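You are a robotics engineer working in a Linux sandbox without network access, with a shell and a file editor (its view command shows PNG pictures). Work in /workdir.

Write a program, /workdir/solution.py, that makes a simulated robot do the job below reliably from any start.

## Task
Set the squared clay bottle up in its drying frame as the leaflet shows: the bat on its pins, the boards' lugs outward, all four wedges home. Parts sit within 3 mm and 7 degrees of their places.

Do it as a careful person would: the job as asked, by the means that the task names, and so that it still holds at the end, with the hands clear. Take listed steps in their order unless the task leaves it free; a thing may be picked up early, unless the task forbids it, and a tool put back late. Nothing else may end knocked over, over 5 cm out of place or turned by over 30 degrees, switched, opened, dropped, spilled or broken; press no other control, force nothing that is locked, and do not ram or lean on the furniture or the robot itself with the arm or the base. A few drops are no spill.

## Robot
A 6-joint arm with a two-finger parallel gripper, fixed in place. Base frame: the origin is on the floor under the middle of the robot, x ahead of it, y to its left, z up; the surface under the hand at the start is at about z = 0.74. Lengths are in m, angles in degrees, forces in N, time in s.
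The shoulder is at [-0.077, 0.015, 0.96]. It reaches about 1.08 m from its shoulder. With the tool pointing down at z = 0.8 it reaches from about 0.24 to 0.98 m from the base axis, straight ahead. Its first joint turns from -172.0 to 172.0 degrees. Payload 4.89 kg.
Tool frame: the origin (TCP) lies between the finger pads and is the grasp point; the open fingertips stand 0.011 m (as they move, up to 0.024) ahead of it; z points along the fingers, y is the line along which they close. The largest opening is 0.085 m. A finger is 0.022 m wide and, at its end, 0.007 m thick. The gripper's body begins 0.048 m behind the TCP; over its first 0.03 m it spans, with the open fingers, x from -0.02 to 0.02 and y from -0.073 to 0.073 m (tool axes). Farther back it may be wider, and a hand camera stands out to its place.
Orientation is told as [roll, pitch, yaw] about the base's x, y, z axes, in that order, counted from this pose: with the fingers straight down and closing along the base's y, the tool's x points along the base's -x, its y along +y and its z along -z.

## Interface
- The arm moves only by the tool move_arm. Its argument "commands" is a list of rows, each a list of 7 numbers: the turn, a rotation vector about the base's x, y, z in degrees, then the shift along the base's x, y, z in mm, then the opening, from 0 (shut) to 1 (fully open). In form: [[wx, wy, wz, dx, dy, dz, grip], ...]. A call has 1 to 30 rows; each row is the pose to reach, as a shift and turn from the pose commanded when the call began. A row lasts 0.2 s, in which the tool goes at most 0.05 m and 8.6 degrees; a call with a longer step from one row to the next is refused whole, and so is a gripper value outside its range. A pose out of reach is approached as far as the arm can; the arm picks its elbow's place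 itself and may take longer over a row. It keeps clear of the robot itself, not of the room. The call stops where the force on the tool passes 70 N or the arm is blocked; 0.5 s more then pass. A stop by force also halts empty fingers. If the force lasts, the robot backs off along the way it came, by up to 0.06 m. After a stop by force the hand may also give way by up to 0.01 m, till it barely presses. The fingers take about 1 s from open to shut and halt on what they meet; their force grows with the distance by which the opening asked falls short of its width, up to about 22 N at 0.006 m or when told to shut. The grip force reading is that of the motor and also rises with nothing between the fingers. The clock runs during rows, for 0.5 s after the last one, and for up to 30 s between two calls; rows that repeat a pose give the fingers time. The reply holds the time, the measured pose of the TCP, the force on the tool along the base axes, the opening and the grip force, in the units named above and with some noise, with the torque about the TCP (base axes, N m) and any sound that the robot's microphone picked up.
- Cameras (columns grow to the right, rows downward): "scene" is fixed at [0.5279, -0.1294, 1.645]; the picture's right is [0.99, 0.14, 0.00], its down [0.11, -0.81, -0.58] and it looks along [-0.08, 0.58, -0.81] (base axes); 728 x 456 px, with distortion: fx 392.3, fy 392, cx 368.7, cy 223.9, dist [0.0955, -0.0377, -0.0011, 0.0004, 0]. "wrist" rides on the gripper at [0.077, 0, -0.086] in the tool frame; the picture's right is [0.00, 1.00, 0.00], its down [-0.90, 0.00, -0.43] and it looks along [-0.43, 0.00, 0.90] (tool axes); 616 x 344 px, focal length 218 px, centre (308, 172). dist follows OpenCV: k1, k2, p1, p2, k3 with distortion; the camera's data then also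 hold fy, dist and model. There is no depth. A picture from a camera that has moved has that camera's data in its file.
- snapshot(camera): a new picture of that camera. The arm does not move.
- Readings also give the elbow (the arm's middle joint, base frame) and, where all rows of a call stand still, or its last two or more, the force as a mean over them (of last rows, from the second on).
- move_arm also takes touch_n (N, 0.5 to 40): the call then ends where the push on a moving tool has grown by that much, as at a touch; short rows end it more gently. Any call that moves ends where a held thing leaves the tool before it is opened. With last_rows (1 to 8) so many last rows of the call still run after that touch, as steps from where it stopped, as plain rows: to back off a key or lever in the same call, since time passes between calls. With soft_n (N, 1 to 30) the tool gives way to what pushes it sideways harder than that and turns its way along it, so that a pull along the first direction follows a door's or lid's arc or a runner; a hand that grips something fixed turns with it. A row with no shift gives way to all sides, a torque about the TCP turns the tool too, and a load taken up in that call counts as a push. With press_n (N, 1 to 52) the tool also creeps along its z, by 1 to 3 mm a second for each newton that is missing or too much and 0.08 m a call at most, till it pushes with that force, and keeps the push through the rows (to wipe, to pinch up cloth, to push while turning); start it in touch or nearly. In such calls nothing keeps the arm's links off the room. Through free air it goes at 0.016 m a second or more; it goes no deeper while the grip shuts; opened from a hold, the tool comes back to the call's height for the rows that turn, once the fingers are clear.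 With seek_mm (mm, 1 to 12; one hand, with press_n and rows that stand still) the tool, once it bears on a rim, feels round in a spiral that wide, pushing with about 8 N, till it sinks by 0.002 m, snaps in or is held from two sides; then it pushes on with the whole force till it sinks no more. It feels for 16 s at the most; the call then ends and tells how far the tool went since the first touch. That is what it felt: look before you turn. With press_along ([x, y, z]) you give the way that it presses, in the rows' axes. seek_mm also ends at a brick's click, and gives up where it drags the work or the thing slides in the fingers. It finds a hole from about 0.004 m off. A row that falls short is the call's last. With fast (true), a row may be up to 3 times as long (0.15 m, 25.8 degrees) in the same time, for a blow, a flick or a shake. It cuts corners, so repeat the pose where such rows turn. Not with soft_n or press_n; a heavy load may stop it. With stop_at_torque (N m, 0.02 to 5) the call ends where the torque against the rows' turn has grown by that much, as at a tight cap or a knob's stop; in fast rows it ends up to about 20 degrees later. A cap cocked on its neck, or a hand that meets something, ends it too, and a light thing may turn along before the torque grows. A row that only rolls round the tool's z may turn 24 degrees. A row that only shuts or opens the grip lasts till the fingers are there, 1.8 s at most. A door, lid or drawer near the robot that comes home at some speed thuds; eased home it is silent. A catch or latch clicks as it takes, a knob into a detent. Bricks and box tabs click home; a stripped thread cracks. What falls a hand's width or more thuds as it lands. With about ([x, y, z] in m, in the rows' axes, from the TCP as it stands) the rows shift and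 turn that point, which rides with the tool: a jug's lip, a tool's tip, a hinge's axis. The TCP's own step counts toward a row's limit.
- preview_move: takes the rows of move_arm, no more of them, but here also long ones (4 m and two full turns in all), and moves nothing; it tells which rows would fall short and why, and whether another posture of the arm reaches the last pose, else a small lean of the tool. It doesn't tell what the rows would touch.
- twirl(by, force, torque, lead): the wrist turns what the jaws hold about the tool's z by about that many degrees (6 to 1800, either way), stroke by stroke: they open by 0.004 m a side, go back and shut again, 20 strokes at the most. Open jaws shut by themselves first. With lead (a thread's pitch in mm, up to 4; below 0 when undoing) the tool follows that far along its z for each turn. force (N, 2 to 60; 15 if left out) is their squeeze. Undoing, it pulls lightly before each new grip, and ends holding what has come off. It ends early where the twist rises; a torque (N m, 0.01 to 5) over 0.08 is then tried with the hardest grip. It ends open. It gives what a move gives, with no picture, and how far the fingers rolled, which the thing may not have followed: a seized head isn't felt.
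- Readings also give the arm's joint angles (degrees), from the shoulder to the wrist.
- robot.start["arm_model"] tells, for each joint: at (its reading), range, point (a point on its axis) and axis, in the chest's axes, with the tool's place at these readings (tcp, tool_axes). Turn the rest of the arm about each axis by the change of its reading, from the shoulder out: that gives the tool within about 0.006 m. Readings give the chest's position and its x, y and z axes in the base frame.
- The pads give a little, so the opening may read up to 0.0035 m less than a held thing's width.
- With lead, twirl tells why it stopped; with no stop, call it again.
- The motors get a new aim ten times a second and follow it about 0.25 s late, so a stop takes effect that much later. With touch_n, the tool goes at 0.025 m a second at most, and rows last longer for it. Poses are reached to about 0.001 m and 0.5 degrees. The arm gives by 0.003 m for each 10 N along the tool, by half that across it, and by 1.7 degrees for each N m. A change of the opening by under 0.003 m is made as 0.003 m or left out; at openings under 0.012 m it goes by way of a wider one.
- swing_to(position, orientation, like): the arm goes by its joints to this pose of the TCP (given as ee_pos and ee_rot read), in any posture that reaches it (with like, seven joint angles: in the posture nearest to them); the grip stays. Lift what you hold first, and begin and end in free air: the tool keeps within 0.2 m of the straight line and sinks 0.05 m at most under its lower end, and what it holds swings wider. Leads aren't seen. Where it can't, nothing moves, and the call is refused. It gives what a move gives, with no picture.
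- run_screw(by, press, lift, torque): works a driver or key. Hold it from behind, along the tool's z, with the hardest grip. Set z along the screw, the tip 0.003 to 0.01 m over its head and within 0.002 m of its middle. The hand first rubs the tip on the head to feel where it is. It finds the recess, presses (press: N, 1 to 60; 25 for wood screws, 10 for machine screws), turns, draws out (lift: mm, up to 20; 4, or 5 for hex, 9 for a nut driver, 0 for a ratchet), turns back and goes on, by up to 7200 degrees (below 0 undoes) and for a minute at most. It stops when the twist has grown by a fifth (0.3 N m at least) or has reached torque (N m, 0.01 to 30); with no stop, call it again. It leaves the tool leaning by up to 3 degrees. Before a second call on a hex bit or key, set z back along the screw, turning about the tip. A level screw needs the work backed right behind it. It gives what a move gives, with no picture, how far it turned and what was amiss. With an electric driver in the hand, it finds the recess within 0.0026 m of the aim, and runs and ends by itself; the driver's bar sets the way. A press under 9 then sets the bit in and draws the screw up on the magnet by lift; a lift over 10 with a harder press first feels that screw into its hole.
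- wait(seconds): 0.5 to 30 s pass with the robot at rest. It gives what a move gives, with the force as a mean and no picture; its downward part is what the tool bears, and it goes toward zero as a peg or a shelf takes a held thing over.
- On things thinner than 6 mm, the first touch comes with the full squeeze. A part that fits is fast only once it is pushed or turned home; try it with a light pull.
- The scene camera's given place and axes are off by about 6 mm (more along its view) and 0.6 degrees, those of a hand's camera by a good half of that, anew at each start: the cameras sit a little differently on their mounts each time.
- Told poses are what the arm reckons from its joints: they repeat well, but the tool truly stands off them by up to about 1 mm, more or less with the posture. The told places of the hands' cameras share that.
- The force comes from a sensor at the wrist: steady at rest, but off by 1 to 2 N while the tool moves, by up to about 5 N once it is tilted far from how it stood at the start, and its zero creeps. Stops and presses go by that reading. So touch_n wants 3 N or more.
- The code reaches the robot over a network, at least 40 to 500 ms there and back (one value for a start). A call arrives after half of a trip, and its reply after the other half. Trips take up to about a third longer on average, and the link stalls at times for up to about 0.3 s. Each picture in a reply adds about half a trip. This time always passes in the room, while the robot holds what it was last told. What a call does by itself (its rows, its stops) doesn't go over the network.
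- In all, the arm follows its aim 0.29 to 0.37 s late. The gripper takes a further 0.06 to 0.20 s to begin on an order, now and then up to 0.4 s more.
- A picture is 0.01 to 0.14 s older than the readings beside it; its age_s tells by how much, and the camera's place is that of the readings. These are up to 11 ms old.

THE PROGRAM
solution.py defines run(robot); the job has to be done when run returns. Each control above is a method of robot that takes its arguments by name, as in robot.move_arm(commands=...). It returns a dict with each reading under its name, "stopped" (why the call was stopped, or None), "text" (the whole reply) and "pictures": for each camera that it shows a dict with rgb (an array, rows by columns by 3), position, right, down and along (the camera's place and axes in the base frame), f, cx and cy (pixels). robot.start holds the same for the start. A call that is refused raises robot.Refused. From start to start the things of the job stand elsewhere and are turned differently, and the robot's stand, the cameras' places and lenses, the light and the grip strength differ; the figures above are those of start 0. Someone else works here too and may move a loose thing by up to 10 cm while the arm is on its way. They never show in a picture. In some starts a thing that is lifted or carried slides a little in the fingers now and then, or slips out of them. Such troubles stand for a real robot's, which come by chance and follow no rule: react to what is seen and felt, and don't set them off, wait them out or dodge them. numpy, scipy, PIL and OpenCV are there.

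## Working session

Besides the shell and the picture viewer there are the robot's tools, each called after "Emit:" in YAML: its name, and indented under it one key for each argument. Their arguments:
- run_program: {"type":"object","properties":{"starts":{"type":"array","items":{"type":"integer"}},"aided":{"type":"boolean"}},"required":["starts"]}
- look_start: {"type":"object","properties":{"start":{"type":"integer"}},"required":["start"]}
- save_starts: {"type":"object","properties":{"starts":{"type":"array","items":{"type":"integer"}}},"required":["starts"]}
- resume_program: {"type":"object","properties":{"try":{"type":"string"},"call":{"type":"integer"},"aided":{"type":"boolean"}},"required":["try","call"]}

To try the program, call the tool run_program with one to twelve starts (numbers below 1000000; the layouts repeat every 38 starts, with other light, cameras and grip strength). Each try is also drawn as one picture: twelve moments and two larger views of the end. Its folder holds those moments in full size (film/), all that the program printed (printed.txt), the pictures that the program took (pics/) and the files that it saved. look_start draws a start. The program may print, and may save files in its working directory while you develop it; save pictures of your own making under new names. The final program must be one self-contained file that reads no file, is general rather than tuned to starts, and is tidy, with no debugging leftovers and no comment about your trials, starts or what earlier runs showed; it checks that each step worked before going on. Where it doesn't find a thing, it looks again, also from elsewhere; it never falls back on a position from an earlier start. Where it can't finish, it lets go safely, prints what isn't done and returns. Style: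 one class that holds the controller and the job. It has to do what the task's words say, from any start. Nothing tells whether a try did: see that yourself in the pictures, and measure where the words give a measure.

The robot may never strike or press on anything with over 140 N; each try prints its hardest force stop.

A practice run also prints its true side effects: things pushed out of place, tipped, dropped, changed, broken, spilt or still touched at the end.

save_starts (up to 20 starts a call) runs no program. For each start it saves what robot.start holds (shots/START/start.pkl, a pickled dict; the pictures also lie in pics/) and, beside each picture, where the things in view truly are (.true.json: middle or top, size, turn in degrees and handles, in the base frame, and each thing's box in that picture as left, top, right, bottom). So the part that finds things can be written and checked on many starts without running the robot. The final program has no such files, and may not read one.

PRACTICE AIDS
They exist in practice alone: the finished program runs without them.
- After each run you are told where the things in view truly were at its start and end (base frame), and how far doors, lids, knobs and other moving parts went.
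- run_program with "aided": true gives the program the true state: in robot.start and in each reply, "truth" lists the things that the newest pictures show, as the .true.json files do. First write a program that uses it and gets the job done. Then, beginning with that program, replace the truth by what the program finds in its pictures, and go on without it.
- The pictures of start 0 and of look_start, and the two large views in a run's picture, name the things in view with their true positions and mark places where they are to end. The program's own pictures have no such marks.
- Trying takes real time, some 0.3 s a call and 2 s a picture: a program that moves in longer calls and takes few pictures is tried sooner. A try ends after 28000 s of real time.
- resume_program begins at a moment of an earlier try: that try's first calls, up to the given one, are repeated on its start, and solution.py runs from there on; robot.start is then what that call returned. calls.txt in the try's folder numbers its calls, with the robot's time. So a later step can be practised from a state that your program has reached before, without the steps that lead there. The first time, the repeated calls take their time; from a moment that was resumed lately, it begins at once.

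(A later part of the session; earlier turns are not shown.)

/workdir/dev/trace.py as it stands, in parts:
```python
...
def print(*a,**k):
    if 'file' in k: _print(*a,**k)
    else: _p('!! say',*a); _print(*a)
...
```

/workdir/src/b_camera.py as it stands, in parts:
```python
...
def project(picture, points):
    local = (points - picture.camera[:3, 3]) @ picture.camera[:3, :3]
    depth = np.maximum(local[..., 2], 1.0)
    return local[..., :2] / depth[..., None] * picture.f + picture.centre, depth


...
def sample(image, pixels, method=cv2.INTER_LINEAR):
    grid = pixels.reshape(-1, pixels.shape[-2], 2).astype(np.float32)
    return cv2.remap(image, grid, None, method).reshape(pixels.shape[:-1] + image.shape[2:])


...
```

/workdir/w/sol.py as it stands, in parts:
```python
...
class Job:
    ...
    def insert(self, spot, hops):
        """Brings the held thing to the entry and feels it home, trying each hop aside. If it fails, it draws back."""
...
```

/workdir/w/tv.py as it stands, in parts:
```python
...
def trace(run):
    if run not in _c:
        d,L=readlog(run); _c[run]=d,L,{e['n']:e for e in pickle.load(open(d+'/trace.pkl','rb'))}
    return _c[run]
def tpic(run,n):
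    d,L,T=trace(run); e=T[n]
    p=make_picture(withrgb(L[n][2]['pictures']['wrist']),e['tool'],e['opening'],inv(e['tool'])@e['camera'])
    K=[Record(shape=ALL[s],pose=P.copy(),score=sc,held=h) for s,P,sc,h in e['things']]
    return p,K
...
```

```bash
cd /workdir && sed -n 345,680p src/f_job.py
```

```text
        if abs(self.width - grasp.width) > 3.5:
            self.set_opening(grasp.opening)
            self.back_off()
            raise InterruptedError(f"the fingers didn't get the {thing.shape.name}")
        grasp.cost -= 1.5
        hold = inv(self.tool) @ thing.pose
        hold[1, 3] = inv(grasp.tool)[1, 3]
        self.held = thing
        self.grip = Record(hold=hold, width=self.width, opening=grasp.opening, origin=thing.pose, slid=False)
        ends = [self.tool] + [shift(*way) @ self.tool for way in plan.out]
        self.follow(polyline(ends, 8))
        if thing.shape.name in LIGHT and self.weigh() > empty + 2.4:
            self.feel(ends[-2::-1], 6.0)
            self.let_go()
            raise InterruptedError(f"something hangs on the {thing.shape.name}")

    def fit_hold(self, picture, slides, spread):
        """The best fit of the held thing after one of these swings about the pads, shifts aside and sags."""
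        pivot = picture.tool @ shift(z=12) @ turn(y=bearing(-picture.tool[2, [2, 0]]))
        held = picture.tool @ self.grip.hold
        starts = [nudged(held, pivot, (0, swing, 0, aside, 0, sag)) for swing, aside, sag in slides]
        return best_fit(self.held.shape, starts, [picture], self.obstacles(), spread, pivot)

    def tour(self):
        """Three poses that turn the held thing to and fro, with as much room round it as can be had."""
        centre, best, best_gap = shift(*middle(self.held)), [self.tool] * 3, 0.0
        for yaws, rise, heading in product(((-16, 16), (32, 16), (-32, -16), (0, 0)), (0, 15, 40), (45, 135)):
            tools = [shift(*polar(aside, heading, rise)) @ centre @ turn(z=yaw) @ inv(centre) @ self.tool
                     for aside, yaw in zip((-9, 9, 0), (*yaws, 0))]
            found = self.measure(tools)
            gap = min(found.gap.min(), found.height.min())
            if gap > 7:
                return tools
            if gap > best_gap:
                best, best_gap = tools, gap
        return best

    def measure_hold(self, spot):
        """Sees how the thing sits in the fingers, against three backgrounds.
        Gives each likely hold with the edges that go with it: two if it is not clear whether the thing has slid."""
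        pictures = []
        for tool in self.tour():
            self.follow([tool])
            pictures.append(self.snap())
        picture = overlaid(pictures)
        turned_over = self.grip.origin[2, :3] @ self.held.pose[2, :3] < 0.8
        slides = product((0, 4, -4, 9, -9), (0, 4, -4) if turned_over else (0,), (0, 3, 6, 10))
        same, slid = self.fit_hold(picture, [(0, 0, 0)], IN_HAND), self.fit_hold(picture, slides, SLID)
        gain = slid.score - same.score - 0.02 * max(0.0, apart(same.pose, slid.pose)[0] - 3)
        likely = [slid, same] if gain > (0.0 if self.grip.slid else 0.06) else [same]
        self.grip.hold, self.held.pose = inv(picture.tool) @ likely[0].pose, likely[0].pose
        self.check_anchor(spot.anchor, pictures[-1])
        return [(inv(picture.tool) @ fitted.pose, edge_offsets(fitted, picture, self.obstacles()))
                for fitted in likely[:2 if gain < 0.14 else 1]]

    def check_anchor(self, anchor, picture):
        if anchor is FLOOR or anchor.shape is WHEEL:
            return
        fit(anchor, [picture], self.things, STILL, reaches=(3, 2, 1.5))
        share, count = agreement(anchor, [picture], self.things)
        if anchor.shape.name in RACKS and share < 0.2 and count > 60:
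            self.lose(anchor, middle(anchor))
            raise InterruptedError(f"the {anchor.shape.name} has been moved")

    def edges_kept(self, picture):
        """The share of the held thing's edges that are just where they were when it was measured."""
        held = Record(shape=self.held.shape, pose=picture.tool @ self.grip.hold)
        before, now = self.grip.edges, edge_offsets(held, picture, self.obstacles())
        both = np.isfinite(before) & ~np.isnan(now)
        return ((np.abs(now[both] - before[both]) < 0.6).sum() + 3) / (both.sum() + 3)

    def short_of(self, spot):
        return (self.held.pose - spot.anchor.pose @ spot.pose)[2, 3]

    def tool_for(self, spot, pose, x=0.0, y=0.0, z=0.0):
        """The tool pose that brings the held thing to a pose at this spot, shifted along the spot's level axes."""
        axes = turn(z=bearing(pose[:, 0]))[:3, :3]
        return spot.anchor.pose @ shift(*axes @ (x, y, z)) @ pose @ inv(self.grip.hold)

    def insert(self, spot, hops):
        """Brings the held thing to the entry and feels it home, trying each hop aside. If it fails, it draws back."""
        def lifted(extra=0.0):
            return shift(z=max(0.0, entry - self.short_of(spot)) + extra) @ self.tool

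        entry = (spot.way[-1] - spot.pose)[2, 3]
        self.feel([self.tool_for(spot, pose) for pose in spot.way], pace=3.0)
        picture = self.snap()
        self.grip.slid = self.edges_kept(picture) < 0.38
        if not self.grip.slid:
            self.check_anchor(spot.anchor, picture)
            for x, y in hops:
                self.feel([lifted(), self.tool_for(spot, spot.way[-1], x, y)], 6.0)
                self.feel([self.tool_for(spot, spot.pose, x, y, -4)], pace=1.2)
                if spot.anchor is FLOOR:
                    return True
                if self.short_of(spot) < max(entry - 11, 4.0):
                    if self.short_of(spot) > 1.8 and entry > 11:
                        self.feel([self.tool_for(spot, spot.pose, x / 2, y / 2, -5)], 14.0, 1.2)
                    if self.short_of(spot) < 6:
                        return True
        self.follow(polyline([self.tool, lifted(8), self.tool_for(spot, spot.way[0], z=8)], 8))
        return False

    def let_go(self):
        self.held = None
        self.set_opening(self.grip.opening)
        self.back_off()

    def put(self, places):
        """Puts the held thing in the best of these places."""
        tool = inv(self.grip.hold)
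        costs = placing_costs(tool, self.grip.opening, places, self.obstacles(), self.room) if places else []
        if min(costs, default=np.inf) == np.inf:
            raise InterruptedError(f"the {self.held.shape.name} sits too badly in the fingers")
        spot = places[np.argmin(costs)]
        self.go(self.tool_for(spot, spot.way[0]))
        for count in (1, 3, 5, len(HOPS)):
            for hold, edges in self.measure_hold(spot):
                self.grip.hold, self.grip.edges = hold, edges
                if self.insert(spot, HOPS[:count]):
                    self.held.pose, self.held.level = spot.anchor.pose @ spot.pose, True
                    return self.let_go()
        raise InterruptedError(f"the {self.held.shape.name} doesn't go in")

    def set_aside(self, attempt):
        """Puts the held thing down: in a rack, on the table or where it came from; at last, just as it is held."""
        places = self.table_places(self.held)
        if attempt == 0:
            for spot in places:
                spot.cost += 6
            places += rack_places(self.held.shape, self.obstacles())
            if self.held.shape.name in ("bat", "bottle", "collar"):
                places.append(place(FLOOR, self.grip.origin, [(0, 0, LIFT), (0, 0, 10)], 3.0))
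        if attempt < 2:
            return self.put(places)
        for spot in places[:1]:
            way = (middle(Record(shape=self.held.shape, pose=spot.pose)) - middle(self.held)) * [1, 1, 0]
            self.follow(self.way_to(shift(*way) @ self.tool) or [self.tool])
        self.feel([shift(z=TABLE - 8 - lowest(self.held)) @ self.tool], pace=2.0)
        self.lose(self.held, middle(self.held))
        self.let_go()

    def drag(self, plan):
        self.set_opening(0)
        self.go(shift(z=SKIM) @ plan.tool @ shift(z=-HOVER))
        if not self.has_moved(plan.thing, self.snap()):
            if self.feel([shift(z=SKIM) @ plan.tool], pace=2.5):
                self.feel([shift(z=-5) @ plan.tool])
                pressed = shift(z=-2) @ self.tool
                self.feel([pressed, shift(*plan.way) @ pressed], 25.0, 6.0)
                self.follow([shift(z=SKIM + 3) @ self.tool])
            self.back_off()
        self.lose(plan.thing, middle(plan.thing) + 0.7 * plan.way)

    # ------------------------------------------------------------ the steps

    def on_wheel(self, thing):
        return any(norm((middle(thing) - middle(wheel))[:2]) < 90 and lowest(thing) > 778 for wheel in self.all(WHEEL))

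    def places_of(self, step):
        return [place(anchor, pose, step.way) for anchor in self.all(step.anchor) for pose in step.poses]

    def table_places(self, thing):
        return table_places(thing.shape, self.others(thing), self.room, middle(thing))

    def misses(self, thing, step):
        """By how many degrees and mm a thing is off its place."""
        centre = shift(*thing.shape.middle)
        return min((apart(thing.pose @ centre, spot.anchor.pose @ spot.pose @ centre) for spot in self.places_of(step)),
                   default=(180.0, np.inf))

    def sitter(self, step, angle=6.0, distance=3.0):
        """The thing that is in this step's place, if any."""
        return next((thing for thing in self.all(step.shape) if self.on_wheel(thing)
                     and (np.array(self.misses(thing, step)) < (angle, distance)).all()), None)

    def confirm(self, thing, step, pictures):
        """Weighs a thing's sitting in its place against its standing proud, askew or the wrong way round."""
        seat = min((spot.anchor.pose @ spot.pose for spot in self.places_of(step)),
                   key=lambda pose: apart(pose, thing.pose)[0])
        others = self.others(thing)
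        home = best_fit(thing.shape, [seat], pictures, others, SEATED)
        starts = [shift(z=z) @ seat for z in (0, 6, 13, 21)] + [seat @ flip for flip in thing.shape.flips[2:3]]
        rival = best_fit(thing.shape, starts, pictures, others, FREE)
        clearly = evidence(rival, pictures, others) > 1.3 * evidence(home, pictures, others) + 25
        best = rival if clearly else home
        thing.pose, thing.score, thing.level = best.pose, best.score, not clearly
        if best.score < 0.2 and agreement(best, pictures, others)[1] > 40:
            self.lose(thing, middle(thing))

    def check_frame(self, steps, headings):
        pictures = self.look(middle(self.all(WHEEL)[0]) + 90 * UP, 270, headings, 30)
        for step in STEPS:
            thing = self.sitter(step, 15.0, 25.0)
            if thing and (among(step, steps) or step.shape.name in ("bat", "collar")):
                self.confirm(thing, step, pictures)
                if step.shape is BAT and thing.pose[:2, 1] @ thing.pose[:2, 3] < 0:
                    thing.pose = thing.pose @ turn(z=180)
        self.notice_moves(pictures)

    def stopovers(self, thing, step):
        """The places in a rack from which a thing can go straight to its step."""
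        others, places = self.others(thing), []
        for spot in rack_places(thing.shape, others):
            stood = Record(shape=thing.shape, pose=spot.anchor.pose @ spot.pose)
            onward = choose(stood, thing.shape.grasps, self.places_of(step), others, self.room)
            if onward:
                spot.cost = max(0.0, onward.cost - 4)
                places.append(spot)
        return places

    def best_plan(self, things, places_for, any_grasp=True):
        plans = []
        for thing in things:
            places = places_for(thing)
            for options in [thing.shape.grasps] + thing.shape.other_grasps * any_grasp:
                plans.append(choose(thing, options, places, self.things, self.room))
        return min(filter(None, plans), key=lambda plan: plan.cost, default=None)

    def plan(self, things, step):
        """Takes one of the things to its place or, if that is too tight, to where it can be taken better; or None."""
        ways = [(0, lambda thing: self.places_of(step)), (4, lambda thing: self.stopovers(thing, step)),
                (5 + self.tries, self.table_places)]
        best = None
        for toll, places_for in ways:
            if best is None or best.cost > toll + 2:
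                plan = self.best_plan(things, places_for, any_grasp=toll > 0)
                if plan and (best is None or plan.cost + toll < best.cost):
                    best, plan.cost = plan, plan.cost + toll
        return best

    def move_away(self, thing):
        """Puts a thing on a free spot of the table. False if it can't be taken."""
        pictures = self.inspect(thing)
        plan = self.best_plan([thing], self.table_places)
        if plan:
            self.take(plan, pictures)
            self.put(plan.places)
        return plan is not None

    def make_room(self, thing):
        """Draws a lying thing that can't be taken to a better spot, or moves a neighbour out of the way."""
        def gap_to(other):
            return gaps(skin_of(thing.shape, thing.pose), [other], reach=70.0).min()

        plan = drag_plan(thing, self.things, self.room)
        if plan:
            return self.drag(plan)
        for other in sorted(self.loose(), key=gap_to):
            if other is not thing and gap_to(other) < 70 and self.move_away(other):
                return None
        raise InterruptedError(f"there is no room to take the {thing.shape.name}")

    def loose(self):
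        """The parts that are not in their places."""
        done = [self.sitter(step) for step in STEPS]
        return [thing for thing in self.things if thing.shape.name in PARTS and not among(thing, done)]

    def in_the_way(self, step):
        """The loose things of other kinds that this step's thing would meet on its way in."""
        spot = self.places_of(step)[0]
        path = spot.way + polyline([*spot.way, spot.pose], 8)
        points = skin_of(step.shape, spot.anchor.pose @ np.array(path))
        return [thing for thing in self.loose() if thing.shape is not step.shape and gaps(points, [thing]).min() < 6]

    def advance(self, step):
        """Does a move towards a step. What is in its way goes first, then what lies on the frame out of place."""
        for thing in self.in_the_way(step)[:1]:
            return self.move_away(thing) or self.make_room(thing)
        free = [thing for thing in self.loose() if thing.shape is step.shape]
        free = [thing for thing in free if self.on_wheel(thing)] or free
        plan = len(free) > 1 and self.plan(free, step)
        thing = plan.thing if plan else free[0]
        pictures = self.inspect(thing)
        if self.sitter(step):
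            return None
        plan = self.plan([thing], step)
        if plan is None:
            return self.make_room(thing)
        self.take(plan, pictures)
        self.put(plan.places)
        return self.check_frame([step], (-50, 50)) if self.on_wheel(thing) else None

    def undone(self):
        return [step for step in STEPS if not self.sitter(step)]

    def work(self):
        step, checked, mishaps, failed_puts = None, False, 0, 0
        for _ in range(MOST_MOVES):
            try:
                if self.room is None:
                    self.survey()
                elif self.held:
                    failed_puts += 1
                    self.set_aside(failed_puts - 1)
                elif self.missing():
                    self.search()
                elif self.undone():
                    self.tries = self.tries + 1 if step is self.undone()[0] else 1
                    step, checked, failed_puts = self.undone()[0], False, 0
                    self.advance(step)
                    mishaps = 0
                elif not checked:
                    self.check_frame(STEPS, (-125, -45, 45, 125))
                    checked = True
                else:
                    return
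            except InterruptedError as mishap:
                mishaps += 1
                if mishaps > MOST_MISHAPS:
                    raise RuntimeError(str(mishap)) from mishap
                print(f"Trying again: {mishap}.")
        raise RuntimeError("too much has gone wrong")

    def finish(self):
        """Leaves the hand empty and clear of the work."""
        for attempt in range(3):
            with suppress(InterruptedError):
                if self.held:
                    self.set_aside(attempt)
        with suppress(InterruptedError):
            self.follow(line(self.tool, raised(self.tool, max(self.tool[2, 3], 1080.0)), 20))


def run(robot):
    job = Job(robot)
    try:
        job.work()
        print("The drying frame is set up.")
    except (RuntimeError, InterruptedError) as trouble:
        print(f"Giving up: {trouble}. Not done: {', '.join(step.name for step in job.undone()) or 'the last check'}.")
    job.finish()
```

```bash
cd /workdir && cat src/e_plan.py
```

```text
# ---------------------------------------------------------------- room to move

FAR, TALLEST, ARM_RADIUS = 40.0, 290.0, 56.0


def gaps(points, things, room=None, reach=FAR):
    """Distances of points from the nearest thing and, given a room, from what stands round the bare table."""
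    flat = points.reshape(-1, 3)
    least = np.full(len(flat), reach)
    low = np.flatnonzero(flat[:, 2] < TABLE + TALLEST + reach)
    spots = flat[low]
    if room is not None:
        height = spots[:, 2] - TABLE
        aside = look_up(room, room.clear, spots) + 10 + 0.25 * height
        least[low] = np.minimum(reach, np.maximum(aside, height - TALLEST))
    squares = np.einsum("ij,ij->i", spots, spots)
    for thing in things:
        shape, centre = thing.shape, middle(thing)
        near = np.flatnonzero(squares - spots @ (2 * centre) < (shape.radius + reach) ** 2 - centre @ centre)
        if len(near):
            local = (spots[near] - thing.pose[:3, 3]) @ thing.pose[:3, :3]
            boxed = (np.abs(local - shape.middle) < shape.high - shape.middle + reach).all(1)
            index = low[near[boxed]]
            least[index] = np.minimum(least[index], depth_in(shape, local[boxed]))
    return least.reshape(points.shape[:-1])


def leeway(tools, opening, things, room, load=None):
    """For each tool pose: the joints' slack, the gap to all around, and the height above the table.
    load holds the points of a carried thing, in the tool's frame."""
    tools = np.asarray(tools)
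    arm = posture(tools)
    found = Record(slack=arm.slack.reshape(tools.shape[:-2]), gap=np.full(tools.shape[:-2], -FAR),
                   height=np.zeros(tools.shape[:-2]))
    reached = found.slack > 0
    if reached.any():
        skin = hand_points(round(opening))
        points = placed(tools[reached], skin if load is None else np.concatenate([skin, load]))
        spine = arm.spine[reached.ravel()]
        arm_gap = np.minimum(gaps(spine, things, room, FAR + ARM_RADIUS), spine[..., 2] - TABLE).min(1) - ARM_RADIUS
        found.gap[reached] = np.minimum(gaps(points, things, room).min(1), arm_gap)
        found.height[reached] = points[..., 2].min(1) - TABLE
    return found


def skin_of(shape, pose):
    return placed(pose, shape.points[:260])


def raised(tool, z):
    """The tool at this height, drawn in or pushed out as far as the arm's reach asks."""
    radii = norm(tool[:2, 3]) + np.array(sorted(range(-290, 200, 10), key=abs))
    poses = [frame(tool[:3, :3], polar(radius, bearing(tool[:2, 3]), z)) for radius in radii]
    return poses[int(np.argmax(posture(poses).slack > min(4, posture(tool).slack[0] - 0.5)))]


def route(start, end, measure, margin, floor=0.0):
    """The lowest way up, round the base and down that keeps the margin; failing that, the widest; or None."""
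    def widths(poses):
        found = measure(poses)
        return np.minimum(found.gap, found.height)

    at_ends = np.minimum(widths([start, end]) - 2, margin)
    best, best_spare = None, 3.0 - margin
    for rise, bow in product((0, 20, 45, 75, 110, 160, 220), (0, -90, 90)):
        top = max(start[2, 3], end[2, 3], floor) + rise
        up, over = raised(start, top), raised(end, top)
        legs = line(start, up, 12), arc(up, over, bow), line(over, end, 12)
        path = [pose for leg in legs for pose in leg]
        needed = np.repeat([at_ends[0], margin, at_ends[1]], [len(leg) for leg in legs])
        found = widths(path)
        spare = np.where(found > np.minimum(needed, 3.0), found - needed, -np.inf).min()
        if spare >= 0:
            return path
        if spare > best_spare:
            best, best_spare = path, spare
    return best


# ---------------------------------------------------------------- grasps and places

HOVER, LIFT, SKIM = 50.0, 45.0, 4.0
PRESS_SPOTS = {"board": [(0, 0, 58), (0, 0, 96), (0, 0, 22), (0, 0, 106), (0, 0, 8), (21, 0, 58), (-21, 0, 58)],
               "wedge": [(0, 6, 9), (0, 6, 16), (10, 6, 9), (-10, 6, 9), (0, 2, -9), (0, 1, -22)]}
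FLOOR = Record(shape=None, pose=shift())


def grasps(tips, along, closing, width, opening, cost=0.0, roll=0.0):
    """A grasp with the camera on either side: the fingers come along one way, till their middle is at tips."""
    along, closing = np.array(along, float), np.array(closing, float)
    tool = frame(np.stack([np.cross(closing, along), closing, along], 1), tips) @ turn(x=roll)
    return [Record(tool=tool @ turn(z=side) @ shift(z=-fingertip(width)), width=width, opening=opening, cost=cost)
            for side in (0, 180)]


def upright_grasps(tips, width, opening, turns):
    """Grasps from straight above that close along x, and their copies turned about the thing's z."""
    return [grasp for spin in (turn(z=angle) for angle in turns)
            for grasp in grasps(spin[:3, :3] @ tips, -UP, spin[:3, 0], width, opening)]


def horn_grasps():
    """The collar by one of its horns, for choice with the camera over the collar."""
    found = [grasp for end in (1, -1) for grasp in upright_grasps((46.6, 67 * end, 2.5), 13.8, 25.0, range(0, 360, 90))]
    for grasp in found:
        grasp.cost = 0.7 * (grasp.tool[:2, 0] @ grasp.tool[:2, 3] > 0)
    return found


def top_grasps():
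    """A standing board by its edges, with the hand to the lugs' side."""
    return [grasp for bite, lean, offset in product((22, 16), (0, 9, 18), (8.0, 4.0)) for grasp in grasps(
        (0, offset, BOARD_HEIGHT - bite), turn(x=-lean)[:3, :3] @ -UP, (1, 0, 0), BOARD_WIDTH, 64.0,
        0.03 * lean + 0.1 * (22 - bite) + 0.05 * offset)]


def side_grasps(shape, centre, size, spots, bites, rolls=(0,)):
    """Grasps of a slab of this width and thickness round the centre's z axis, by its edges, from either face, with the
    hand leaning towards its top or its foot. The best spot along it and the best bite come first."""
    found = []
    for face, lean, spot, bite, roll in product((1, -1), (55, 45, 35, 25, 12, 0, -20, -40), spots, bites, rolls):
        sine, cosine = np.sin(np.radians(lean)), np.cos(np.radians(lean))
        tips = (0, face * (bite - size[1] / 2 - 11 * abs(sine)), spot)
        cost = 0.012 * abs(lean - 42) + 0.012 * abs(spot - spots[0]) + 0.09 * (bites[0] - bite) + 0.25 * abs(roll)
        found += grasps(tips, (0, face * cosine, -sine), (1, 0, 0), size[0], size[0] + 10, cost, roll)
    for grasp in found:
        grasp.tool = centre @ grasp.tool
    body, hand = [Record(shape=shape, pose=shift())], hand_points(round(size[0] + 10))
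    return [grasp for grasp in found if gaps(placed(grasp.tool, hand), body, reach=5.0).min() > 1.5]


# The grasps with which things go to their places, and sets of those with which they can be stood up.
BAT.grasps = upright_grasps((0, 0, -6), 56.9, 60.5, [0])
BOTTLE.grasps = upright_grasps((0, 0, 124), 32.0, 52.0, range(0, 180, 30))
COLLAR.grasps = horn_grasps()
WEDGE.grasps = [grasp for lean in (0, 12, 24) for grasp in grasps(
    (0, 13.0, 4), turn(x=-lean)[:3, :3] @ -UP, (1, 0, 0), 28.0, 39.0, 0.1 * lean)]
BOARD.grasps = top_grasps()
BAT.other_grasps = COLLAR.other_grasps = []
BOARD.other_grasps = [
    side_grasps(BOARD, shift(), (BOARD_WIDTH, 10), (86, 72, 100, 56, 38, 22), (15, 11, 8), (0, 7, -7)),
    side_grasps(BOARD, turn(z=90), (10, BOARD_WIDTH), (66, 52, 104), (30, 22))]
WEDGE.other_grasps = [
    side_grasps(WEDGE, shift(y=6.3), (28, 12.6), (6, 10, 14), (16, 10.8, 9)),
    side_grasps(WEDGE, shift(y=6.3) @ turn(z=90), (12.6, 28), (6, 10, 14), (24, 18))]
BOTTLE.other_grasps = [side_grasps(BOTTLE, shift(), (56, 56), (60, 45), (42, 34))]


def place(anchor, pose, way, cost=0.0):
    """Where a thing is to go, in the anchor's frame, and the shifts from there at which it pauses on its way in.
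    The camera has the best view from the side that the thing comes from."""
    return Record(anchor=anchor, pose=pose, way=[shift(*offset) @ pose for offset in way], cost=cost,
                  side=unit(np.array(way[0]) * [1.0, 1.0, 0.0]))


def tightness(found):
    """The cost of small gaps and of joints near their limits, along the last axis of what leeway() gives."""
    gap, slack = found.gap.min(-1), found.slack.min(-1)
    cost = 12 / np.maximum(gap, 0.1) + 3 / (np.maximum(slack, 0) + 1)
    return np.where((gap > 1.5) & (found.height.min(-1) > 1.2), cost, np.inf)


def placing_costs(tool, opening, places, things, room):
    """The cost of each place, for a hand that holds the thing at this tool pose in its frame."""
    ways = [[spot.way[0], spot.way[-1], spot.way[-1] if spot.anchor is FLOOR else spot.pose] for spot in places]
    ways = [[spot.anchor.pose @ pose @ tool for pose in way] for spot, way in zip(places, ways)]
    ways = [way + [way[-1] @ shift(z=-back) for back in (20, HOVER)] for way in ways]
    costs = [spot.cost + norm(spot.side) - (spot.pose @ tool)[:3, 0] @ spot.side for spot in places]
    return tightness(leeway(ways, opening, things, room)) + costs


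def way_out(thing, others):
    """Shifts that take a thing away: straight up, or first out from under whatever is over it. None if neither."""
    points = placed(thing.pose, thing.shape.points[:600])
    over = [other for other in others if other.shape.name in ("wheel", "board", "bottle")]
    allowed = min(gaps(points, over).min() - 1.0, 1.0)
    for reach in (0, 25, 50, 80):
        slides = [polar(reach, azimuth, 3.0) for azimuth in range(0, 360 if reach else 1, 30)]
        ways = [[slide * share for share in (0.2, 0.5, 1)] + [slide + z * UP for z in range(4, 45, 6)]
                for slide in slides]
        widths = gaps(points + np.array(ways)[:, :, None], over).min((1, 2))
        if widths.max() > allowed:
            slide = slides[widths.argmax()]
            return [slide, slide + LIFT * UP] if reach else [LIFT * UP]
    return None


def choose(thing, options, places, things, room):
    """The cheapest grasp and place that the hand has room for, or None."""
    others = [other for other in things if other is not thing]
    out = way_out(thing, others)
    if out is None or not places:
        return None
    tools = thing.pose @ np.array([grasp.tool for grasp in options])
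    possible = np.flatnonzero((tools[:, 2, 2] < -0.3) & (posture(tools).slack > 0))
    costs = np.array([grasp.cost for grasp in options])
    best = None
    for batch in np.array_split(possible[np.argsort(costs[possible])], len(possible) // 60 + 1):
        if len(batch) == 0 or (best and costs[batch].min() > best.cost):
            break
        ways = [[tool @ shift(z=-back) for back in (0, 10, 25, HOVER)] + [shift(*step) @ tool for step in out]
                for tool in tools[batch]]
        taking = costs[batch] + tightness(leeway(ways, options[0].opening, others, room)) + 3.0 * (len(out) - 1)
        for cost, index in sorted(zip(taking, batch)):
            if cost >= (best.cost if best else np.inf):
                break
            totals = cost + placing_costs(options[index].tool, options[index].opening, places, others, room)
            if totals.min() < (best.cost if best else np.inf):
                best = Record(thing=thing, grasp=options[index], places=places, out=out, cost=totals.min())
    return best


def rack_places(shape, things):
    """The free slots of the rack for things of this shape."""
    places = []
    for rack in things:
        if rack.shape is RACK and shape is BOARD:
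            places += [place(rack, shift(0, y, RACK_FLOOR) @ turn(z=way), [(0, 0, 45), (0, 0, 22.5)])
                       for y in RACK_SLOTS for way in (0, 180)]
        if rack.shape is WEDGE_RACK and shape is WEDGE:
            places += [place(rack, shift(0, y + 3.15, WEDGE_RACK_HEIGHT + 4) @ turn(z=90 - 90 * way) @ shift(y=-2.85),
                             [(0, 0, 58), (0, 1.8 * way, 34)]) for y in WEDGE_SLOTS for way in (1, -1)]
    return [spot for spot in places if gaps(skin_of(shape, spot.anchor.pose @ spot.pose),
                                            [thing for thing in things if thing is not spot.anchor]).min() > 8]


def awkwardness(shape, poses, things, room):
    """How tight it would be to take a thing up from each of these poses, by one of its best grasps."""
    best = [grasp for options in [shape.grasps, *shape.other_grasps]
            for grasp in sorted(options, key=lambda option: option.cost)[:8]]
    tools = np.array(poses)[:, None] @ np.array([grasp.tool for grasp in best])
    costs, downward = np.full(tools.shape[:2], 12.0), tools[..., 2, 2] < -0.5
    if downward.any():
        ways = np.stack([tools[downward], tools[downward] @ shift(z=-HOVER)], 1)
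        found = leeway(ways, best[-1].opening, things, room)
        found.height[:] = FAR
        costs[downward] = np.minimum(tightness(found), 12.0)
    return costs.min(1)


def table_places(shape, things, room, near):
    """Free spots of the table that are easy to reach. A lying thing is turned with its top towards the robot."""
    spots = np.array([polar(radius, bearing(near) + aside, TABLE + 8) for radius in range(450, 800, 45)
                      for aside in range(-60, 61, 4)])
    spare = np.minimum(gaps(spots, things, reach=220.0), look_up(room, room.inside, spots) - 30) - shape.radius
    costs = norm(spots - near, axis=1) / 200 + 120 / np.clip(spare + 20, 1, 140)
    places = []
    for _ in range(4):
        spot, cost = spots[costs.argmin()], costs.min()
        if spare[costs.argmin()] > 5:
            for (rank, bed), heading in product(enumerate(shape.put_downs), (0, 50, -50, 100, -100, 155, -155)):
                pose = turn(z=bearing(spot) + 180 + heading - bearing(bed[:, 2])) @ bed
                pose = shift(*(spot - placed(pose, shape.middle[None])[0])[:2]) @ pose
                places.append(place(FLOOR, pose, [(0, 0, 28), (0, 0, 6)], cost + rank / 2 + abs(heading) / 100 - 1))
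        costs[norm(spots - spot, axis=1) < 110] = np.inf
    for spot, cost in zip(places, awkwardness(shape, [spot.pose for spot in places], things, room) if places else []):
        spot.cost += cost
    return places


def pressing_tools(thing):
    """Tool poses whose shut fingertips lie on top of a thing; those near its middle and the upright ones first."""
    tips = np.array([[-11.0, 0, fingertip(0)], [11.0, 0, fingertip(0)]])
    turned = np.array([turn(z=heading) @ turn(y=-lean) @ DOWN @ turn(z=side) for lean, heading, side in product(
        (0, 15, 30, 42, 52, 62, 72), range(0, 360, 20), (0, 180))])
    ends = placed(turned, tips)
    lower = np.where(np.abs(turned[:, 2, :1]) < 0.01, ends.mean(1), ends[np.arange(len(ends)), ends[..., 2].argmin(1)])
    tools = []
    for spot in placed(thing.pose, np.array(PRESS_SPOTS.get(thing.shape.name, [thing.shape.middle]), float)):
        column = spot + np.arange(60, -15, -0.25)[:, None] * UP
        tools.append(turned.copy())
        tools[-1][:, :3, 3] = column[(gaps(column, [thing]) < 0).argmax()] - lower
    return np.concatenate(tools)


def drag_plan(thing, things, room):
    """How shut fingers, pressed on a thing's top, can draw it to where there is more room; None if they can't."""
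    others = [other for other in things if other is not thing]
    points = placed(thing.pose, thing.shape.points[:600])
    allowed = min(gaps(points, others).min() - 1.0, 4.0)
    if thing.pose[2, 2] > 0.7 or allowed < -8:
        return None

    ways = np.array([0 * UP] + [polar(reach, azimuth, 0.0) for reach in (40, 80, 120, 170, 230)
                                for azimuth in range(0, 360, 20)])
    ends = points + ways[:, None]
    spare = np.minimum(gaps(ends, others, reach=120.0), look_up(room, room.inside, ends) - 20).min(1)
    overreach = np.maximum(0.0, norm((middle(thing) + ways - SHOULDER)[:, :2], axis=1) - 880)
    awkward = awkwardness(thing.shape, [shift(*way) @ thing.pose for way in ways], others, room)
    merits = spare - overreach - 0.1 * norm(ways, axis=1) - 4 * awkward
    ways = [ways[index] for index in np.argsort(-merits) if merits[index] > merits[0] + 5
            and gaps(points + np.linspace(0.05, 1, 20)[:, None, None] * ways[index], others).min() > allowed]
    tools = pressing_tools(thing)
    entries = [shift(z=rise) @ tools @ shift(z=-back) for rise, back in ((0, 0), (SKIM, 0), (SKIM, 20), (SKIM, HOVER))]
    tools = tools[tightness(leeway(np.stack(entries, 1), 0, others, room)) < np.inf][:40]
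    for way in ways if len(tools) else []:
        steps = [shift(*share * way) @ tools for share in (0, 0.15, 0.3, 0.5, 0.75, 1)]
        steps.append(shift(z=SKIM) @ steps[-1] @ shift(z=-HOVER))
        costs = tightness(leeway(np.stack(steps, 1), 0, others, room)) + np.arange(len(tools)) * 0.02
        if costs.min() < np.inf:
            return Record(thing=thing, tool=tools[costs.argmin()], way=way)
    return None
```

```bash
cd /workdir && cat w/tr.sh; cat w/tv.py; cat w/zoom.py; cat w/replay.py; cat w/t_search.py; cat dev/trace.py; cat w/rl.py
```

```text
for d in /workdir/runs/$1_start*; do echo "== ${d##*start}"; grep -E '!!|end;' $d/trace.txt | grep -v 'frame is set' | sed -E 's/ chg \([^)]*\)//; s/ grasp \(.*\) out/ out/; s/ t[0-9]+\]/]/' | cut -c1-150; done
"""tv.py run n1 n2 ... : overlays of traced pictures (by call number)"""
import sys; sys.path.insert(0,'/workdir/w')
from rl import *
ALL={s.name:s for s in (BOARD,BAT,BOTTLE,COLLAR,WEDGE,RACK,WEDGE_RACK,WHEEL,STAND)}
_c={}
def trace(run):
    if run not in _c:
        d,L=readlog(run); _c[run]=d,L,{e['n']:e for e in pickle.load(open(d+'/trace.pkl','rb'))}
    return _c[run]
def tpic(run,n):
    d,L,T=trace(run); e=T[n]
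    p=make_picture(withrgb(L[n][2]['pictures']['wrist']),e['tool'],e['opening'],inv(e['tool'])@e['camera'])
    K=[Record(shape=ALL[s],pose=P.copy(),score=sc,held=h) for s,P,sc,h in e['things']]
    return p,K
if __name__=='__main__':
    a=sys.argv[1:]; raw='-r' in a; full='-f' in a; a=[x for x in a if x[0]!='-']; run=a[0]; ims=[]
    if len(a)==1: print([(n,e['by']) for n,e in trace(run)[2].items()]); sys.exit()
    for n in map(int,a[1:]):
        p,K=tpic(run,n); im=overlay(p,[] if raw else K,1 if full else 2)
        if not full: im=im[40:620,300:932]
        cv2.putText(im,str(n),(5,20),0,0.6,(0,255,255),2); ims.append(im)
    mont(ims,'/workdir/w/m1.png',2 if full or len(ims) in (2,4) else 3,1)
"""zoom.py run:n:x,y,z[:half] ... raw + overlay crops round a point"""
import sys; sys.path.insert(0,'/workdir/w')
from tv import *
ims=[]
for a in sys.argv[1:]:
    run,n,pt,*h=a.split(':'); p,K=tpic(run,int(n)); pt=np.array(eval(pt),float)
    uv,dep=project(p,pt[None]); half=int(float(h[0] if h else 80)*p.f/dep[0]); sc=max(1,int(np.ceil(200/half)))
    for k in ([],K):
        im=overlay(p,k,sc,gain=1.15); c=(uv[0]*sc).astype(int); H=half*sc
        im=cv2.copyMakeBorder(im,H,H,H,H,cv2.BORDER_CONSTANT)[c[1]:c[1]+2*H,c[0]:c[0]+2*H]
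        im=cv2.resize(im,(380,380),interpolation=cv2.INTER_AREA); cv2.putText(im,run[-2:]+' '+n,(5,20),0,0.6,(0,255,255),2); ims.append(im)
mont(ims,'/workdir/w/m1.png',4,1)
"""replay.py run [stop] [-own] : runs the current (or the run's own) program on the logged replies; leaves Job in J"""
import sys,os,pickle,resource; sys.path.insert(0,'/workdir/w')
from rl import readlog,withrgb,rundir
class Stop(BaseException): pass
class Replay:
    class Refused(Exception): pass
    def __init__(s,run,stop=10**9,verbose=False):
        s.d,s.L=readlog(run); s.i=0; s.stop=min(stop,len(s.L)-1); s.start=s._r(0); s.v=verbose; s.rss=0
    def _r(s,i):
        r=s.L[i][2]; return {**r,'pictures':{c:withrgb(p) for c,p in r['pictures'].items() if p.get('file')}}
    def __getattr__(s,name):
        def call(**kw):
            s.i+=1
            m=resource.getrusage(resource.RUSAGE_SELF).ru_maxrss//1024
            if s.v and m>s.rss+20: print('call',s.i,'rss',m); s.rss=m
            if s.i>s.stop or s.L[s.i][0]!=name: print('stop at',s.i,name); raise Stop
            return s._r(s.i)
        return call
def replay(run,stop=10**9,own=False,verbose=False):
    g={'__name__':'solution'}; os.makedirs('/tmp/rp',exist_ok=True); os.chdir('/tmp/rp')
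    f=rundir(run)+'/solution.py' if own else '/workdir/solution.py'
    exec(compile(open(f).read(),f,'exec'),g)
    init=g['Job'].__init__
    def keep(self,robot): g['J']=self; init(self,robot)
    g['Job'].__init__=keep
    try: g['run'](Replay(run,stop,verbose))
    except Stop: pass
    os.chdir('/workdir'); return g
if __name__=='__main__':
    a=[x for x in sys.argv[1:] if x[0]!='-']; replay(a[0],int(a[1]) if a[1:] else 10**9,'-own' in sys.argv,True)
"""re-runs the finder on every logged search (first group of pictures), with the map as it was"""
import sys,re; sys.path.insert(0,'/workdir/w')
from rl import *
ALL={s.name:s for s in (BOARD,WEDGE,COLLAR,BOTTLE,BAT,WHEEL,STAND,RACK,WEDGE_RACK)}
def th(t): return '%s%s %.2f t%.0f r%.0f%s'%(t.shape.name,middle(t).round().astype(int).tolist(),t.score,np.degrees(np.arccos(t.pose[2,2])),np.degrees(np.arcsin(abs(t.pose[2,0]))),'' if t.level else '~')
for run in sys.argv[1:]:
    d,L=readlog(run); T={t['n']:t for t in pickle.load(open(d+'/trace.pkl','rb'))}; txt=open(d+'/trace.txt').read().split('\n')
    for i,l in enumerate(txt):
        m=re.match(r'\[(\d+) .*!! search \[(.*)\]',l)
        if not m: continue
        n0=int(m[1]); spot=np.array(m[2].split(),float); f=[x for x in txt[i:] if '] found' in x][0]; n1=int(re.match(r'\[(\d+)',f)[1])
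        E=[T[n] for n in sorted(T) if n0<n<=n1]
        if not E: continue
        P=[make_picture(withrgb(L[e['n']][2]['pictures']['wrist']),e['tool'],e['opening'],inv(e['tool'])@e['camera']) for e in E]
        new=[(a,np.array(eval(b))) for a,b in re.findall(r'([a-z][a-z ]*)(\[[-\d, ]+\])',f.split('found ')[1].split('|')[0])]
        K=[Record(shape=ALL[n],pose=p,score=s,level=True) for n,p,s,h in E[-1]['things']]
        K=[k for k in K if not any(k.shape.name==a.strip() and norm(middle(k)-b)<2 for a,b in new)]
        t=time.time(); F=edge_fields(P,spot,190); o=[]
        for shape,c in COUNTS:
            c-=sum(k.shape is shape for k in K)
            if c>0:
                for x in find(shape,c,K,P,F,True): settle(x,nearest_pictures(P,middle(x)),K); o.append(th(x))
        print(run,n0,'%.0fs'%(time.time()-t),o,'| was',f.split('found ')[1].split('|')[0],flush=True)
import traceback as _tb
_F=open('trace.txt','w'); _J=Record(job=None,pics=[],robot=None,truth={},t0=0)
def _p(*a): print('[%d t%.0f]'%(_J.robot.n,_J.robot.last.get('t',0) if 't' in _J.robot.last else _J.t0),*a,flush=True,file=_F)
def _pose(T): return '(%.1f %.1f %.1f | %s)'%(*T[:3,3],' '.join('%.1f'%v for v in Rotation.from_matrix(T[:3,:3]).as_rotvec(degrees=True)))
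def _rel(A,B):
    return _pose(inv(A)@B)
def _state(job): return [(t.shape.name,t.pose.copy(),getattr(t,'score',0),t is job.held) for t in job.things]
def _wrap(name,after=None,before=None):
    if not hasattr(Job,name): return
    f=getattr(Job,name)
    def g(self,*a,**k):
        c=before(self,*a,**k) if before else None
        try: r=f(self,*a,**k)
        finally:
            for p in _J.pics[::-1][:14]:
                if name not in('snap','read','send','follow','feel') and p['open']:
                    p['by']=name; p['open']=name in('look','fit_hold','confirm','lose')
                    if 'picture' in p: p['tool'],p['camera']=p['picture'].tool,p['picture'].camera
                    p['things']=[(n,p['tool']@self.grip.hold if h else T,sc,h) for n,T,sc,h in _state(self)]
                    if not p['open']: p.pop('picture',None)
        if after: after(self,r,c,*a,**k)
        return r
    setattr(Job,name,g)
def _snap(s,r,c):
    _J.pics.append(dict(n=_J.robot.n,picture=r,open=True,things=_state(s),by='',tool=r.tool,camera=r.camera,opening=r.opening))
def _read(s,r,c,reply): _J.t0=reply['t']
_wrap('snap',_snap); _wrap('read',_read)
def _th(t): return '%s%s %.2f L%.0f t%.0f%s'%(t.shape.name,middle(t).round().astype(int).tolist(),getattr(t,'score',0),getattr(t,'lead',0),np.degrees(np.arccos(np.clip(t.pose[2,2],-1,1))),'' if getattr(t,'level',1) else '~')
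_wrap('advance',before=lambda s,st:_p('=====',st.name))
_wrap('add_missing',lambda s,r,c,*a:_p('found',', '.join(_th(t) for t in s.things if not among(t,c)),'| missing',[(a.name,n) for a,n in s.missing()]),lambda s,*a:list(s.things))
_wrap('refit',lambda s,r,c,t,*a,**k:_p('refit',r,_th(t),'moved',_rel(c,t.pose)),lambda s,t,*a,**k:t.pose.copy())
def _hm(s,r,c,t,p):
    tr=Record(shape=t.shape,pose=t.pose); O=[o for o in s.things if o is not t]; fit(tr,[p],O,SEATED,reaches=(3,1.5))
    _p('  there %.2f n%d'%agreement(tr,[p],O),'of %.2f'%t.score,'!! MOVED' if r else '')
_wrap('has_moved',_hm)
_wrap('weigh',lambda s,r,c:(_p('  weight %.2f'%(r-_J.w),'!!' if r-_J.w>1.2 else '') if s.held else setattr(_J,'w',r)))
_wrap('look',lambda s,r,c,t,d,h,sl:_p('  !! views',len(r),'of',len(h)) if len(r)<len(h) else None)
_wrap('inspect'); _wrap('set_opening'); _wrap('notice_moves')
_wrap('lose',before=lambda s,t,*a:_p('!! lose',_th(t)))
_wrap('search',before=lambda s:_p('!! search',s.last_seen.round()))
_wrap('set_aside',before=lambda s,*a:_p('!! set aside',*a))
_wrap('take',before=lambda s,plan,*a:_p('take',plan.thing.shape.name,'cost %.1f'%plan.cost,'to',getattr(plan.places[0].anchor.shape,'name','!! table'),'grasp',_pose(plan.grasp.tool),'out',len(plan.out)))
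def _tip(s,a,b):
    d=inv(shift(z=12))@b@inv(a)@shift(z=12); return _pose(d)
def _mh(s,r,c,spot):
    same,slid=_J.fits[-2:]; ch=apart(same.pose,s.held.pose)[1]>1e-6
    _p('  hold same %.2f slid %.2f'%(same.score,slid.score),_rel(same.pose,slid.pose),'chg',_rel(c,s.grip.hold),'w%.1f'%s.width,('!! SLID' if apart(same.pose,slid.pose)[1]>1.3 else 'slid') if ch else ''); _J.fits=[]
_J.fits=[]
_wrap('fit_hold',lambda s,r,c,*a:_J.fits.append(r))
_wrap('measure_hold',_mh,lambda s,*a:s.grip.hold.copy())
_wrap('edges_kept',lambda s,r,c,p:_p('  kept %.2f of %d'%(r,np.isfinite(s.grip.edges).sum()),'!!' if r<.5 else ''))
_wrap('check_anchor',lambda s,r,c,a,p:_p('  anchor %.2f n%d'%agreement(a,[p],s.things),'%.1fd/%.1f'%apart(c,a.pose),'!!') if a.shape and a.shape is not WHEEL and (apart(c,a.pose)[1]>1.2 or agreement(a,[p],s.things)[0]<.35) else None,lambda s,a,p:a.pose.copy())
_wrap('insert',lambda s,r,c,spot,h:_p('  insert',getattr(spot.anchor.shape,'name','floor'),len(h),r,'short %.1f'%s.short_of(spot),'' if r else '!!'))
_wrap('drag',lambda s,r,c,p:_p('!! dragged',s.tool[:3,3].round(),s.force),lambda s,p:_p('!! drag',_th(p.thing),p.way.round(),_pose(p.tool)))
_wrap('move_away',before=lambda s,t:_p('!! move away',_th(t)))
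_wrap('make_room',before=lambda s,t:_p('!! make room',_th(t)))
def _feel(s,r,c,poses,*a,**k):
    d=apart(poses[-1],s.tool)[1]
    if not r and (d>5.5 or a): _p('  feel',a,'left %.1f'%d,'!!' if d>6.5 else '')
_wrap('feel',_feel)
def _cf(s,r,c,t,st,P):
    a,d=s.misses(t,st); _p('confirm',st.name,'%.1fd/%.1f s%.2f'%(a,d,t.score),'' if t.level else '!! RIVAL','!!' if a>4 or d>2.2 else '')
_wrap('confirm',_cf)
_print=print
def print(*a,**k):
    if 'file' in k: _print(*a,**k)
    else: _p('!! say',*a); _print(*a)
_run=run
def run(robot):
    _J.robot=robot=_Logged(robot); t=_time.time()
    try: _run(robot)
    except Exception as e: _p(_tb.format_exc()[-1500:]); print(repr(e))
    finally:
        _p('end; real %.0f s, cpu %.0f s, pictures %d, MB %d'%(_time.time()-t,_time.process_time(),len(_J.pics),__import__('resource').getrusage(0).ru_maxrss//1024)); robot.save()
        if type(robot.r).__name__!='Replay':
            with open('trace.pkl','wb') as f: _pickle.dump([{k:p[k] for k in('n','by','things','tool','camera','opening')} for p in _J.pics],f)
import sys,pickle,glob,json,os,time; sys.path.insert(0,'/workdir/w')
from sol import *
import sol
from mont import mont
np.set_printoptions(precision=2, suppress=True, linewidth=170)
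def rundir(r): return r if r.startswith('/') else sorted(glob.glob(f'/workdir/runs/*{r}'))[-1]
def readlog(r):
    d=rundir(r); L=pickle.load(open(d+'/log.pkl','rb'))
    files={c:iter(sorted(glob.glob(f'{d}/pics/*_{c}.png'),key=lambda f:int(os.path.basename(f).split('_')[0]))) for c in ('wrist','scene')}
    for n,kw,r in L:
        if not isinstance(r,str):
            for c,p in r['pictures'].items(): p['file']=next(files[c],None)
    return d,L
def withrgb(p): return {**p,'rgb':cv2.imread(p['file'])[...,::-1].copy()}
def eepose(r): return frame(Rotation.from_euler('xyz',r['ee_rot'],degrees=True).as_matrix()@DOWN[:3,:3],np.array(r['ee_pos'])*1e3)
def truth_pose(t):
    c=np.array(t['centre'])*1e3; n=t['name']; Y=turn(z=t['yaw'])
    if n=='drying board': return 'board',shift(*c)@Y@turn(x=t.get('tilt',0))@turn(z=180)@shift(0,-4,-58)
    if n=='slotted bat': return 'bat',shift(*c)@Y@shift(z=13.5)
    if n=='squared clay bottle': return 'bottle',shift(*c)@Y@shift(z=-75)
    if n=='wooden collar': return 'collar',shift(*c)@Y@shift(z=-8)
    if n=='red wedge': return 'wedge',shift(*c)@Y@turn(z=180)@shift(0,-6.3,7)
    if n=='board rack': return 'rack',shift(*c)@Y@shift(z=-13)
    if n=='wedge rack': return 'wedge rack',shift(*c)@Y@shift(z=-22)
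    return n,shift(*c)@Y
def survey_pics(r,n=13):
    d,L=readlog(r); P=[]; truth={}
    for i,(nm,kw,rep) in enumerate(L):
        if isinstance(rep,str): continue
        if len(P)>=n: break
        for t in rep.get('truth') or []: truth[(t['name'],tuple(t['centre']))]=t
        if nm=='snapshot':
            data=withrgb(rep['pictures']['wrist']); p=make_picture(data,T,85.,MOUNT); p.told=told_camera(data); P.append(p)
        elif 'ee_pos' in rep: T=eepose(rep)
    offs=np.array([np.concatenate(difference(p.told,p.tool@MOUNT)) for p in P]); off=offs.mean(0)
    for p in P: p.tool=tool_from_camera(p.told,off); set_mount(p,MOUNT)
    return P,[truth_pose(t) for t in truth.values()],offs
def cached(r):
    d=rundir(r); P,tr,offs=survey_pics(r); f=d+'/cal.pkl'
    if not os.path.exists(f): pickle.dump((calibrate(P[1:]),740.),open(f,'wb'))
    m,tz=pickle.load(open(f,'rb'))
    for p in P: set_mount(p,m)
    return P,tr,tz
SETS=lambda:[os.path.dirname(f) for f in sorted(glob.glob('/workdir/runs/01[01]_*/log.pkl'),key=lambda f:int(f.split('start')[1].split('/')[0]))]
SH={'board':BOARD,'bat':BAT,'bottle':BOTTLE,'collar':COLLAR,'wedge':WEDGE,'rack':RACK,'wedge rack':WEDGE_RACK}
def nameof(t): return [k for k,v in {**SH,'wheel':WHEEL,'stand':STAND}.items() if v is t.shape][0]
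def overlay(p,things,sc=1,focus=None,size=300,gain=1.2):
    im=np.clip(p.rgb[...,::-1]*gain,0,255).astype(np.uint8); lo=np.zeros(2,int)
    if focus is not None:
        uv=project(p,placed(focus.pose,focus.shape.points))[0]; c=np.clip((uv.min(0)+uv.max(0))/2,0,[615,343]); r=min(170,max(np.ptp(uv,axis=0))/2+8)
        lo=np.maximum(c-r,0).astype(int); im=im[lo[1]:int(c[1]+r),lo[0]:int(c[0]+r)]; sc=size/(2*r)
    im=cv2.resize(im,None,fx=sc,fy=sc,interpolation=cv2.INTER_CUBIC)
    for t in things:
        s=outline(t,p,things,1.6 if sc>1.5 else 3)
        if len(s.index)<1: continue
        o,m=snap_to_edges(s,1.5); m=m*np.exp(-.5*(o/.7)**2)
        for u,k in zip((s.pixels-lo+.5)*sc-.5,m): cv2.circle(im,tuple((u*16).astype(int)),8,(0,255,0) if k>.4 else (255,0,255),-1,cv2.LINE_AA,4)
    return im
def old22(run):
    X=[0.0083,0.0371,-0.0588,-1.1533,0.4767,5.3777]; m=shift(*X[3:])@MOUNT@turn(*X[:3])
    log=[e for e in pickle.load(open(f'/workdir/runs/{run}/log.pkl','rb')) if e['cam']=='wrist']; P=[]
    for e in log:
        p=make_picture(e['pic'],eepose(e['read']),e['read']['grip_width']*1e3,MOUNT); p.told=told_camera(e['pic']); p.name=e['name']; P.append(p)
    off=np.mean([np.concatenate(difference(p.told,p.tool@MOUNT)) for p in P],0)
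    for p in P: p.tool=tool_from_camera(p.told,off); set_mount(p,m)
    return P

def alt_board(T):
    c=placed(T,np.array([[0,4,58.]]))[0]; tilt=np.degrees(np.arccos(T[2,2])); Y=turn(z=bearing(-T[:,0]))
    return shift(*c)@Y@turn(x=-tilt)@turn(z=180)@shift(0,-4,-58)
```

```bash
cd /workdir && ls runs/027_start643 runs/027_start441 && cat runs/027_start643/printed.txt && cat runs/027_start441/printed.txt && cut -c1-220 runs/027_start441/trace.txt | head -80
```

```text
runs/027_start441:
calls.txt
film
film.png
log.pkl
pics
printed.txt
solution.py
trace.pkl
trace.txt

runs/027_start643:
calls.txt
film
film.png
log.pkl
pics
printed.txt
solution.py
trace.pkl
trace.txt
Trying again: the bottle slipped out of the fingers.
Trying again: a board is not where it was.
Trying again: something hangs on the board.
Trying again: the wedge slipped out of the fingers.
Trying again: the wedge slipped out of the fingers.
The drying frame is set up.
Giving up: I can't find every board. Not done: bat, board 1, board 2, bottle, board 3, board 4, collar, wedge 1, wedge 2, wedge 3, wedge 4.
[28 t53] found wheel[445, 516, 769] 0.52 L0 t0, bat[378, 706, 783] 0.66 Linf t0, bottle[474, 314, 815] 0.52 Linf t0, collar[684, 465, 748] 0.60 Linf t0, board rack[713, 296, 753] 0.62 Linf t0, board[595, 585, 746] 0.63 L
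[54 t127] found stand[378, 706, 755] 0.00 L0 t0 | missing [('board', 1)]
[80 t207] found stand[378, 706, 755] 0.00 L0 t0 | missing [('board', 1)]
[80 t207] !! say Giving up: I can't find every board. Not done: bat, board 1, board 2, bottle, board 3, board 4, collar, wedge 1, wedge 2, wedge 3, wedge 4.
[81 t239] end; real 300 s, cpu 160 s, pictures 37, MB 479
```

```bash
cd /workdir && cat runs/027_start441/trace.txt | head -1; python - <<'E'
import sys; sys.path.insert(0,'/workdir/w')
from tv import *
run='027_start441'
d,L,T=trace(run)
pt=np.array([842,330,749.])
o=[]
for n in T:
    p,K=tpic(run,n)
    uv,dep=project(p,pt[None])
    if sample(p.usable,uv[None],cv2.INTER_NEAREST)[0,0]: o.append((round(norm(p.camera[:3,3]-pt)),n))
print(sorted(o))
E
```

```text
[28 t53] found wheel[445, 516, 769] 0.52 L0 t0, bat[378, 706, 783] 0.66 Linf t0, bottle[474, 314, 815] 0.52 Linf t0, collar[684, 465, 748] 0.60 Linf t0, board rack[713, 296, 753] 0.62 Linf t0, board[595, 585, 746] 0.63 L194 t84, board[812, 214, 746] 0.65 L237 t84, board[604, 266, 770] 0.60 L40 t68~, wedge[143, 762, 776] 0.42 L8 t0, wedge[51, 739, 776] 0.48 L20 t0, wedge[97, 751, 776] 0.38 L4 t0, wedge[190, 774, 776] 0.35 L4 t0, stand[378, 706, 755] 0.00 L0 t0, wedge rack[127, 758, 761] 0.43 L0 t0 | missing [('board', 1)]
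[(474, 16), (475, 47), (476, 45), (481, 41), (498, 67), (517, 20), (538, 14), (540, 65), (552, 43), (563, 39), (573, 71), (585, 18), (595, 73), (600, 52), (613, 26), (626, 78), (634, 76), (637, 24), (640, 50), (723, 61), (739, 3)]
```

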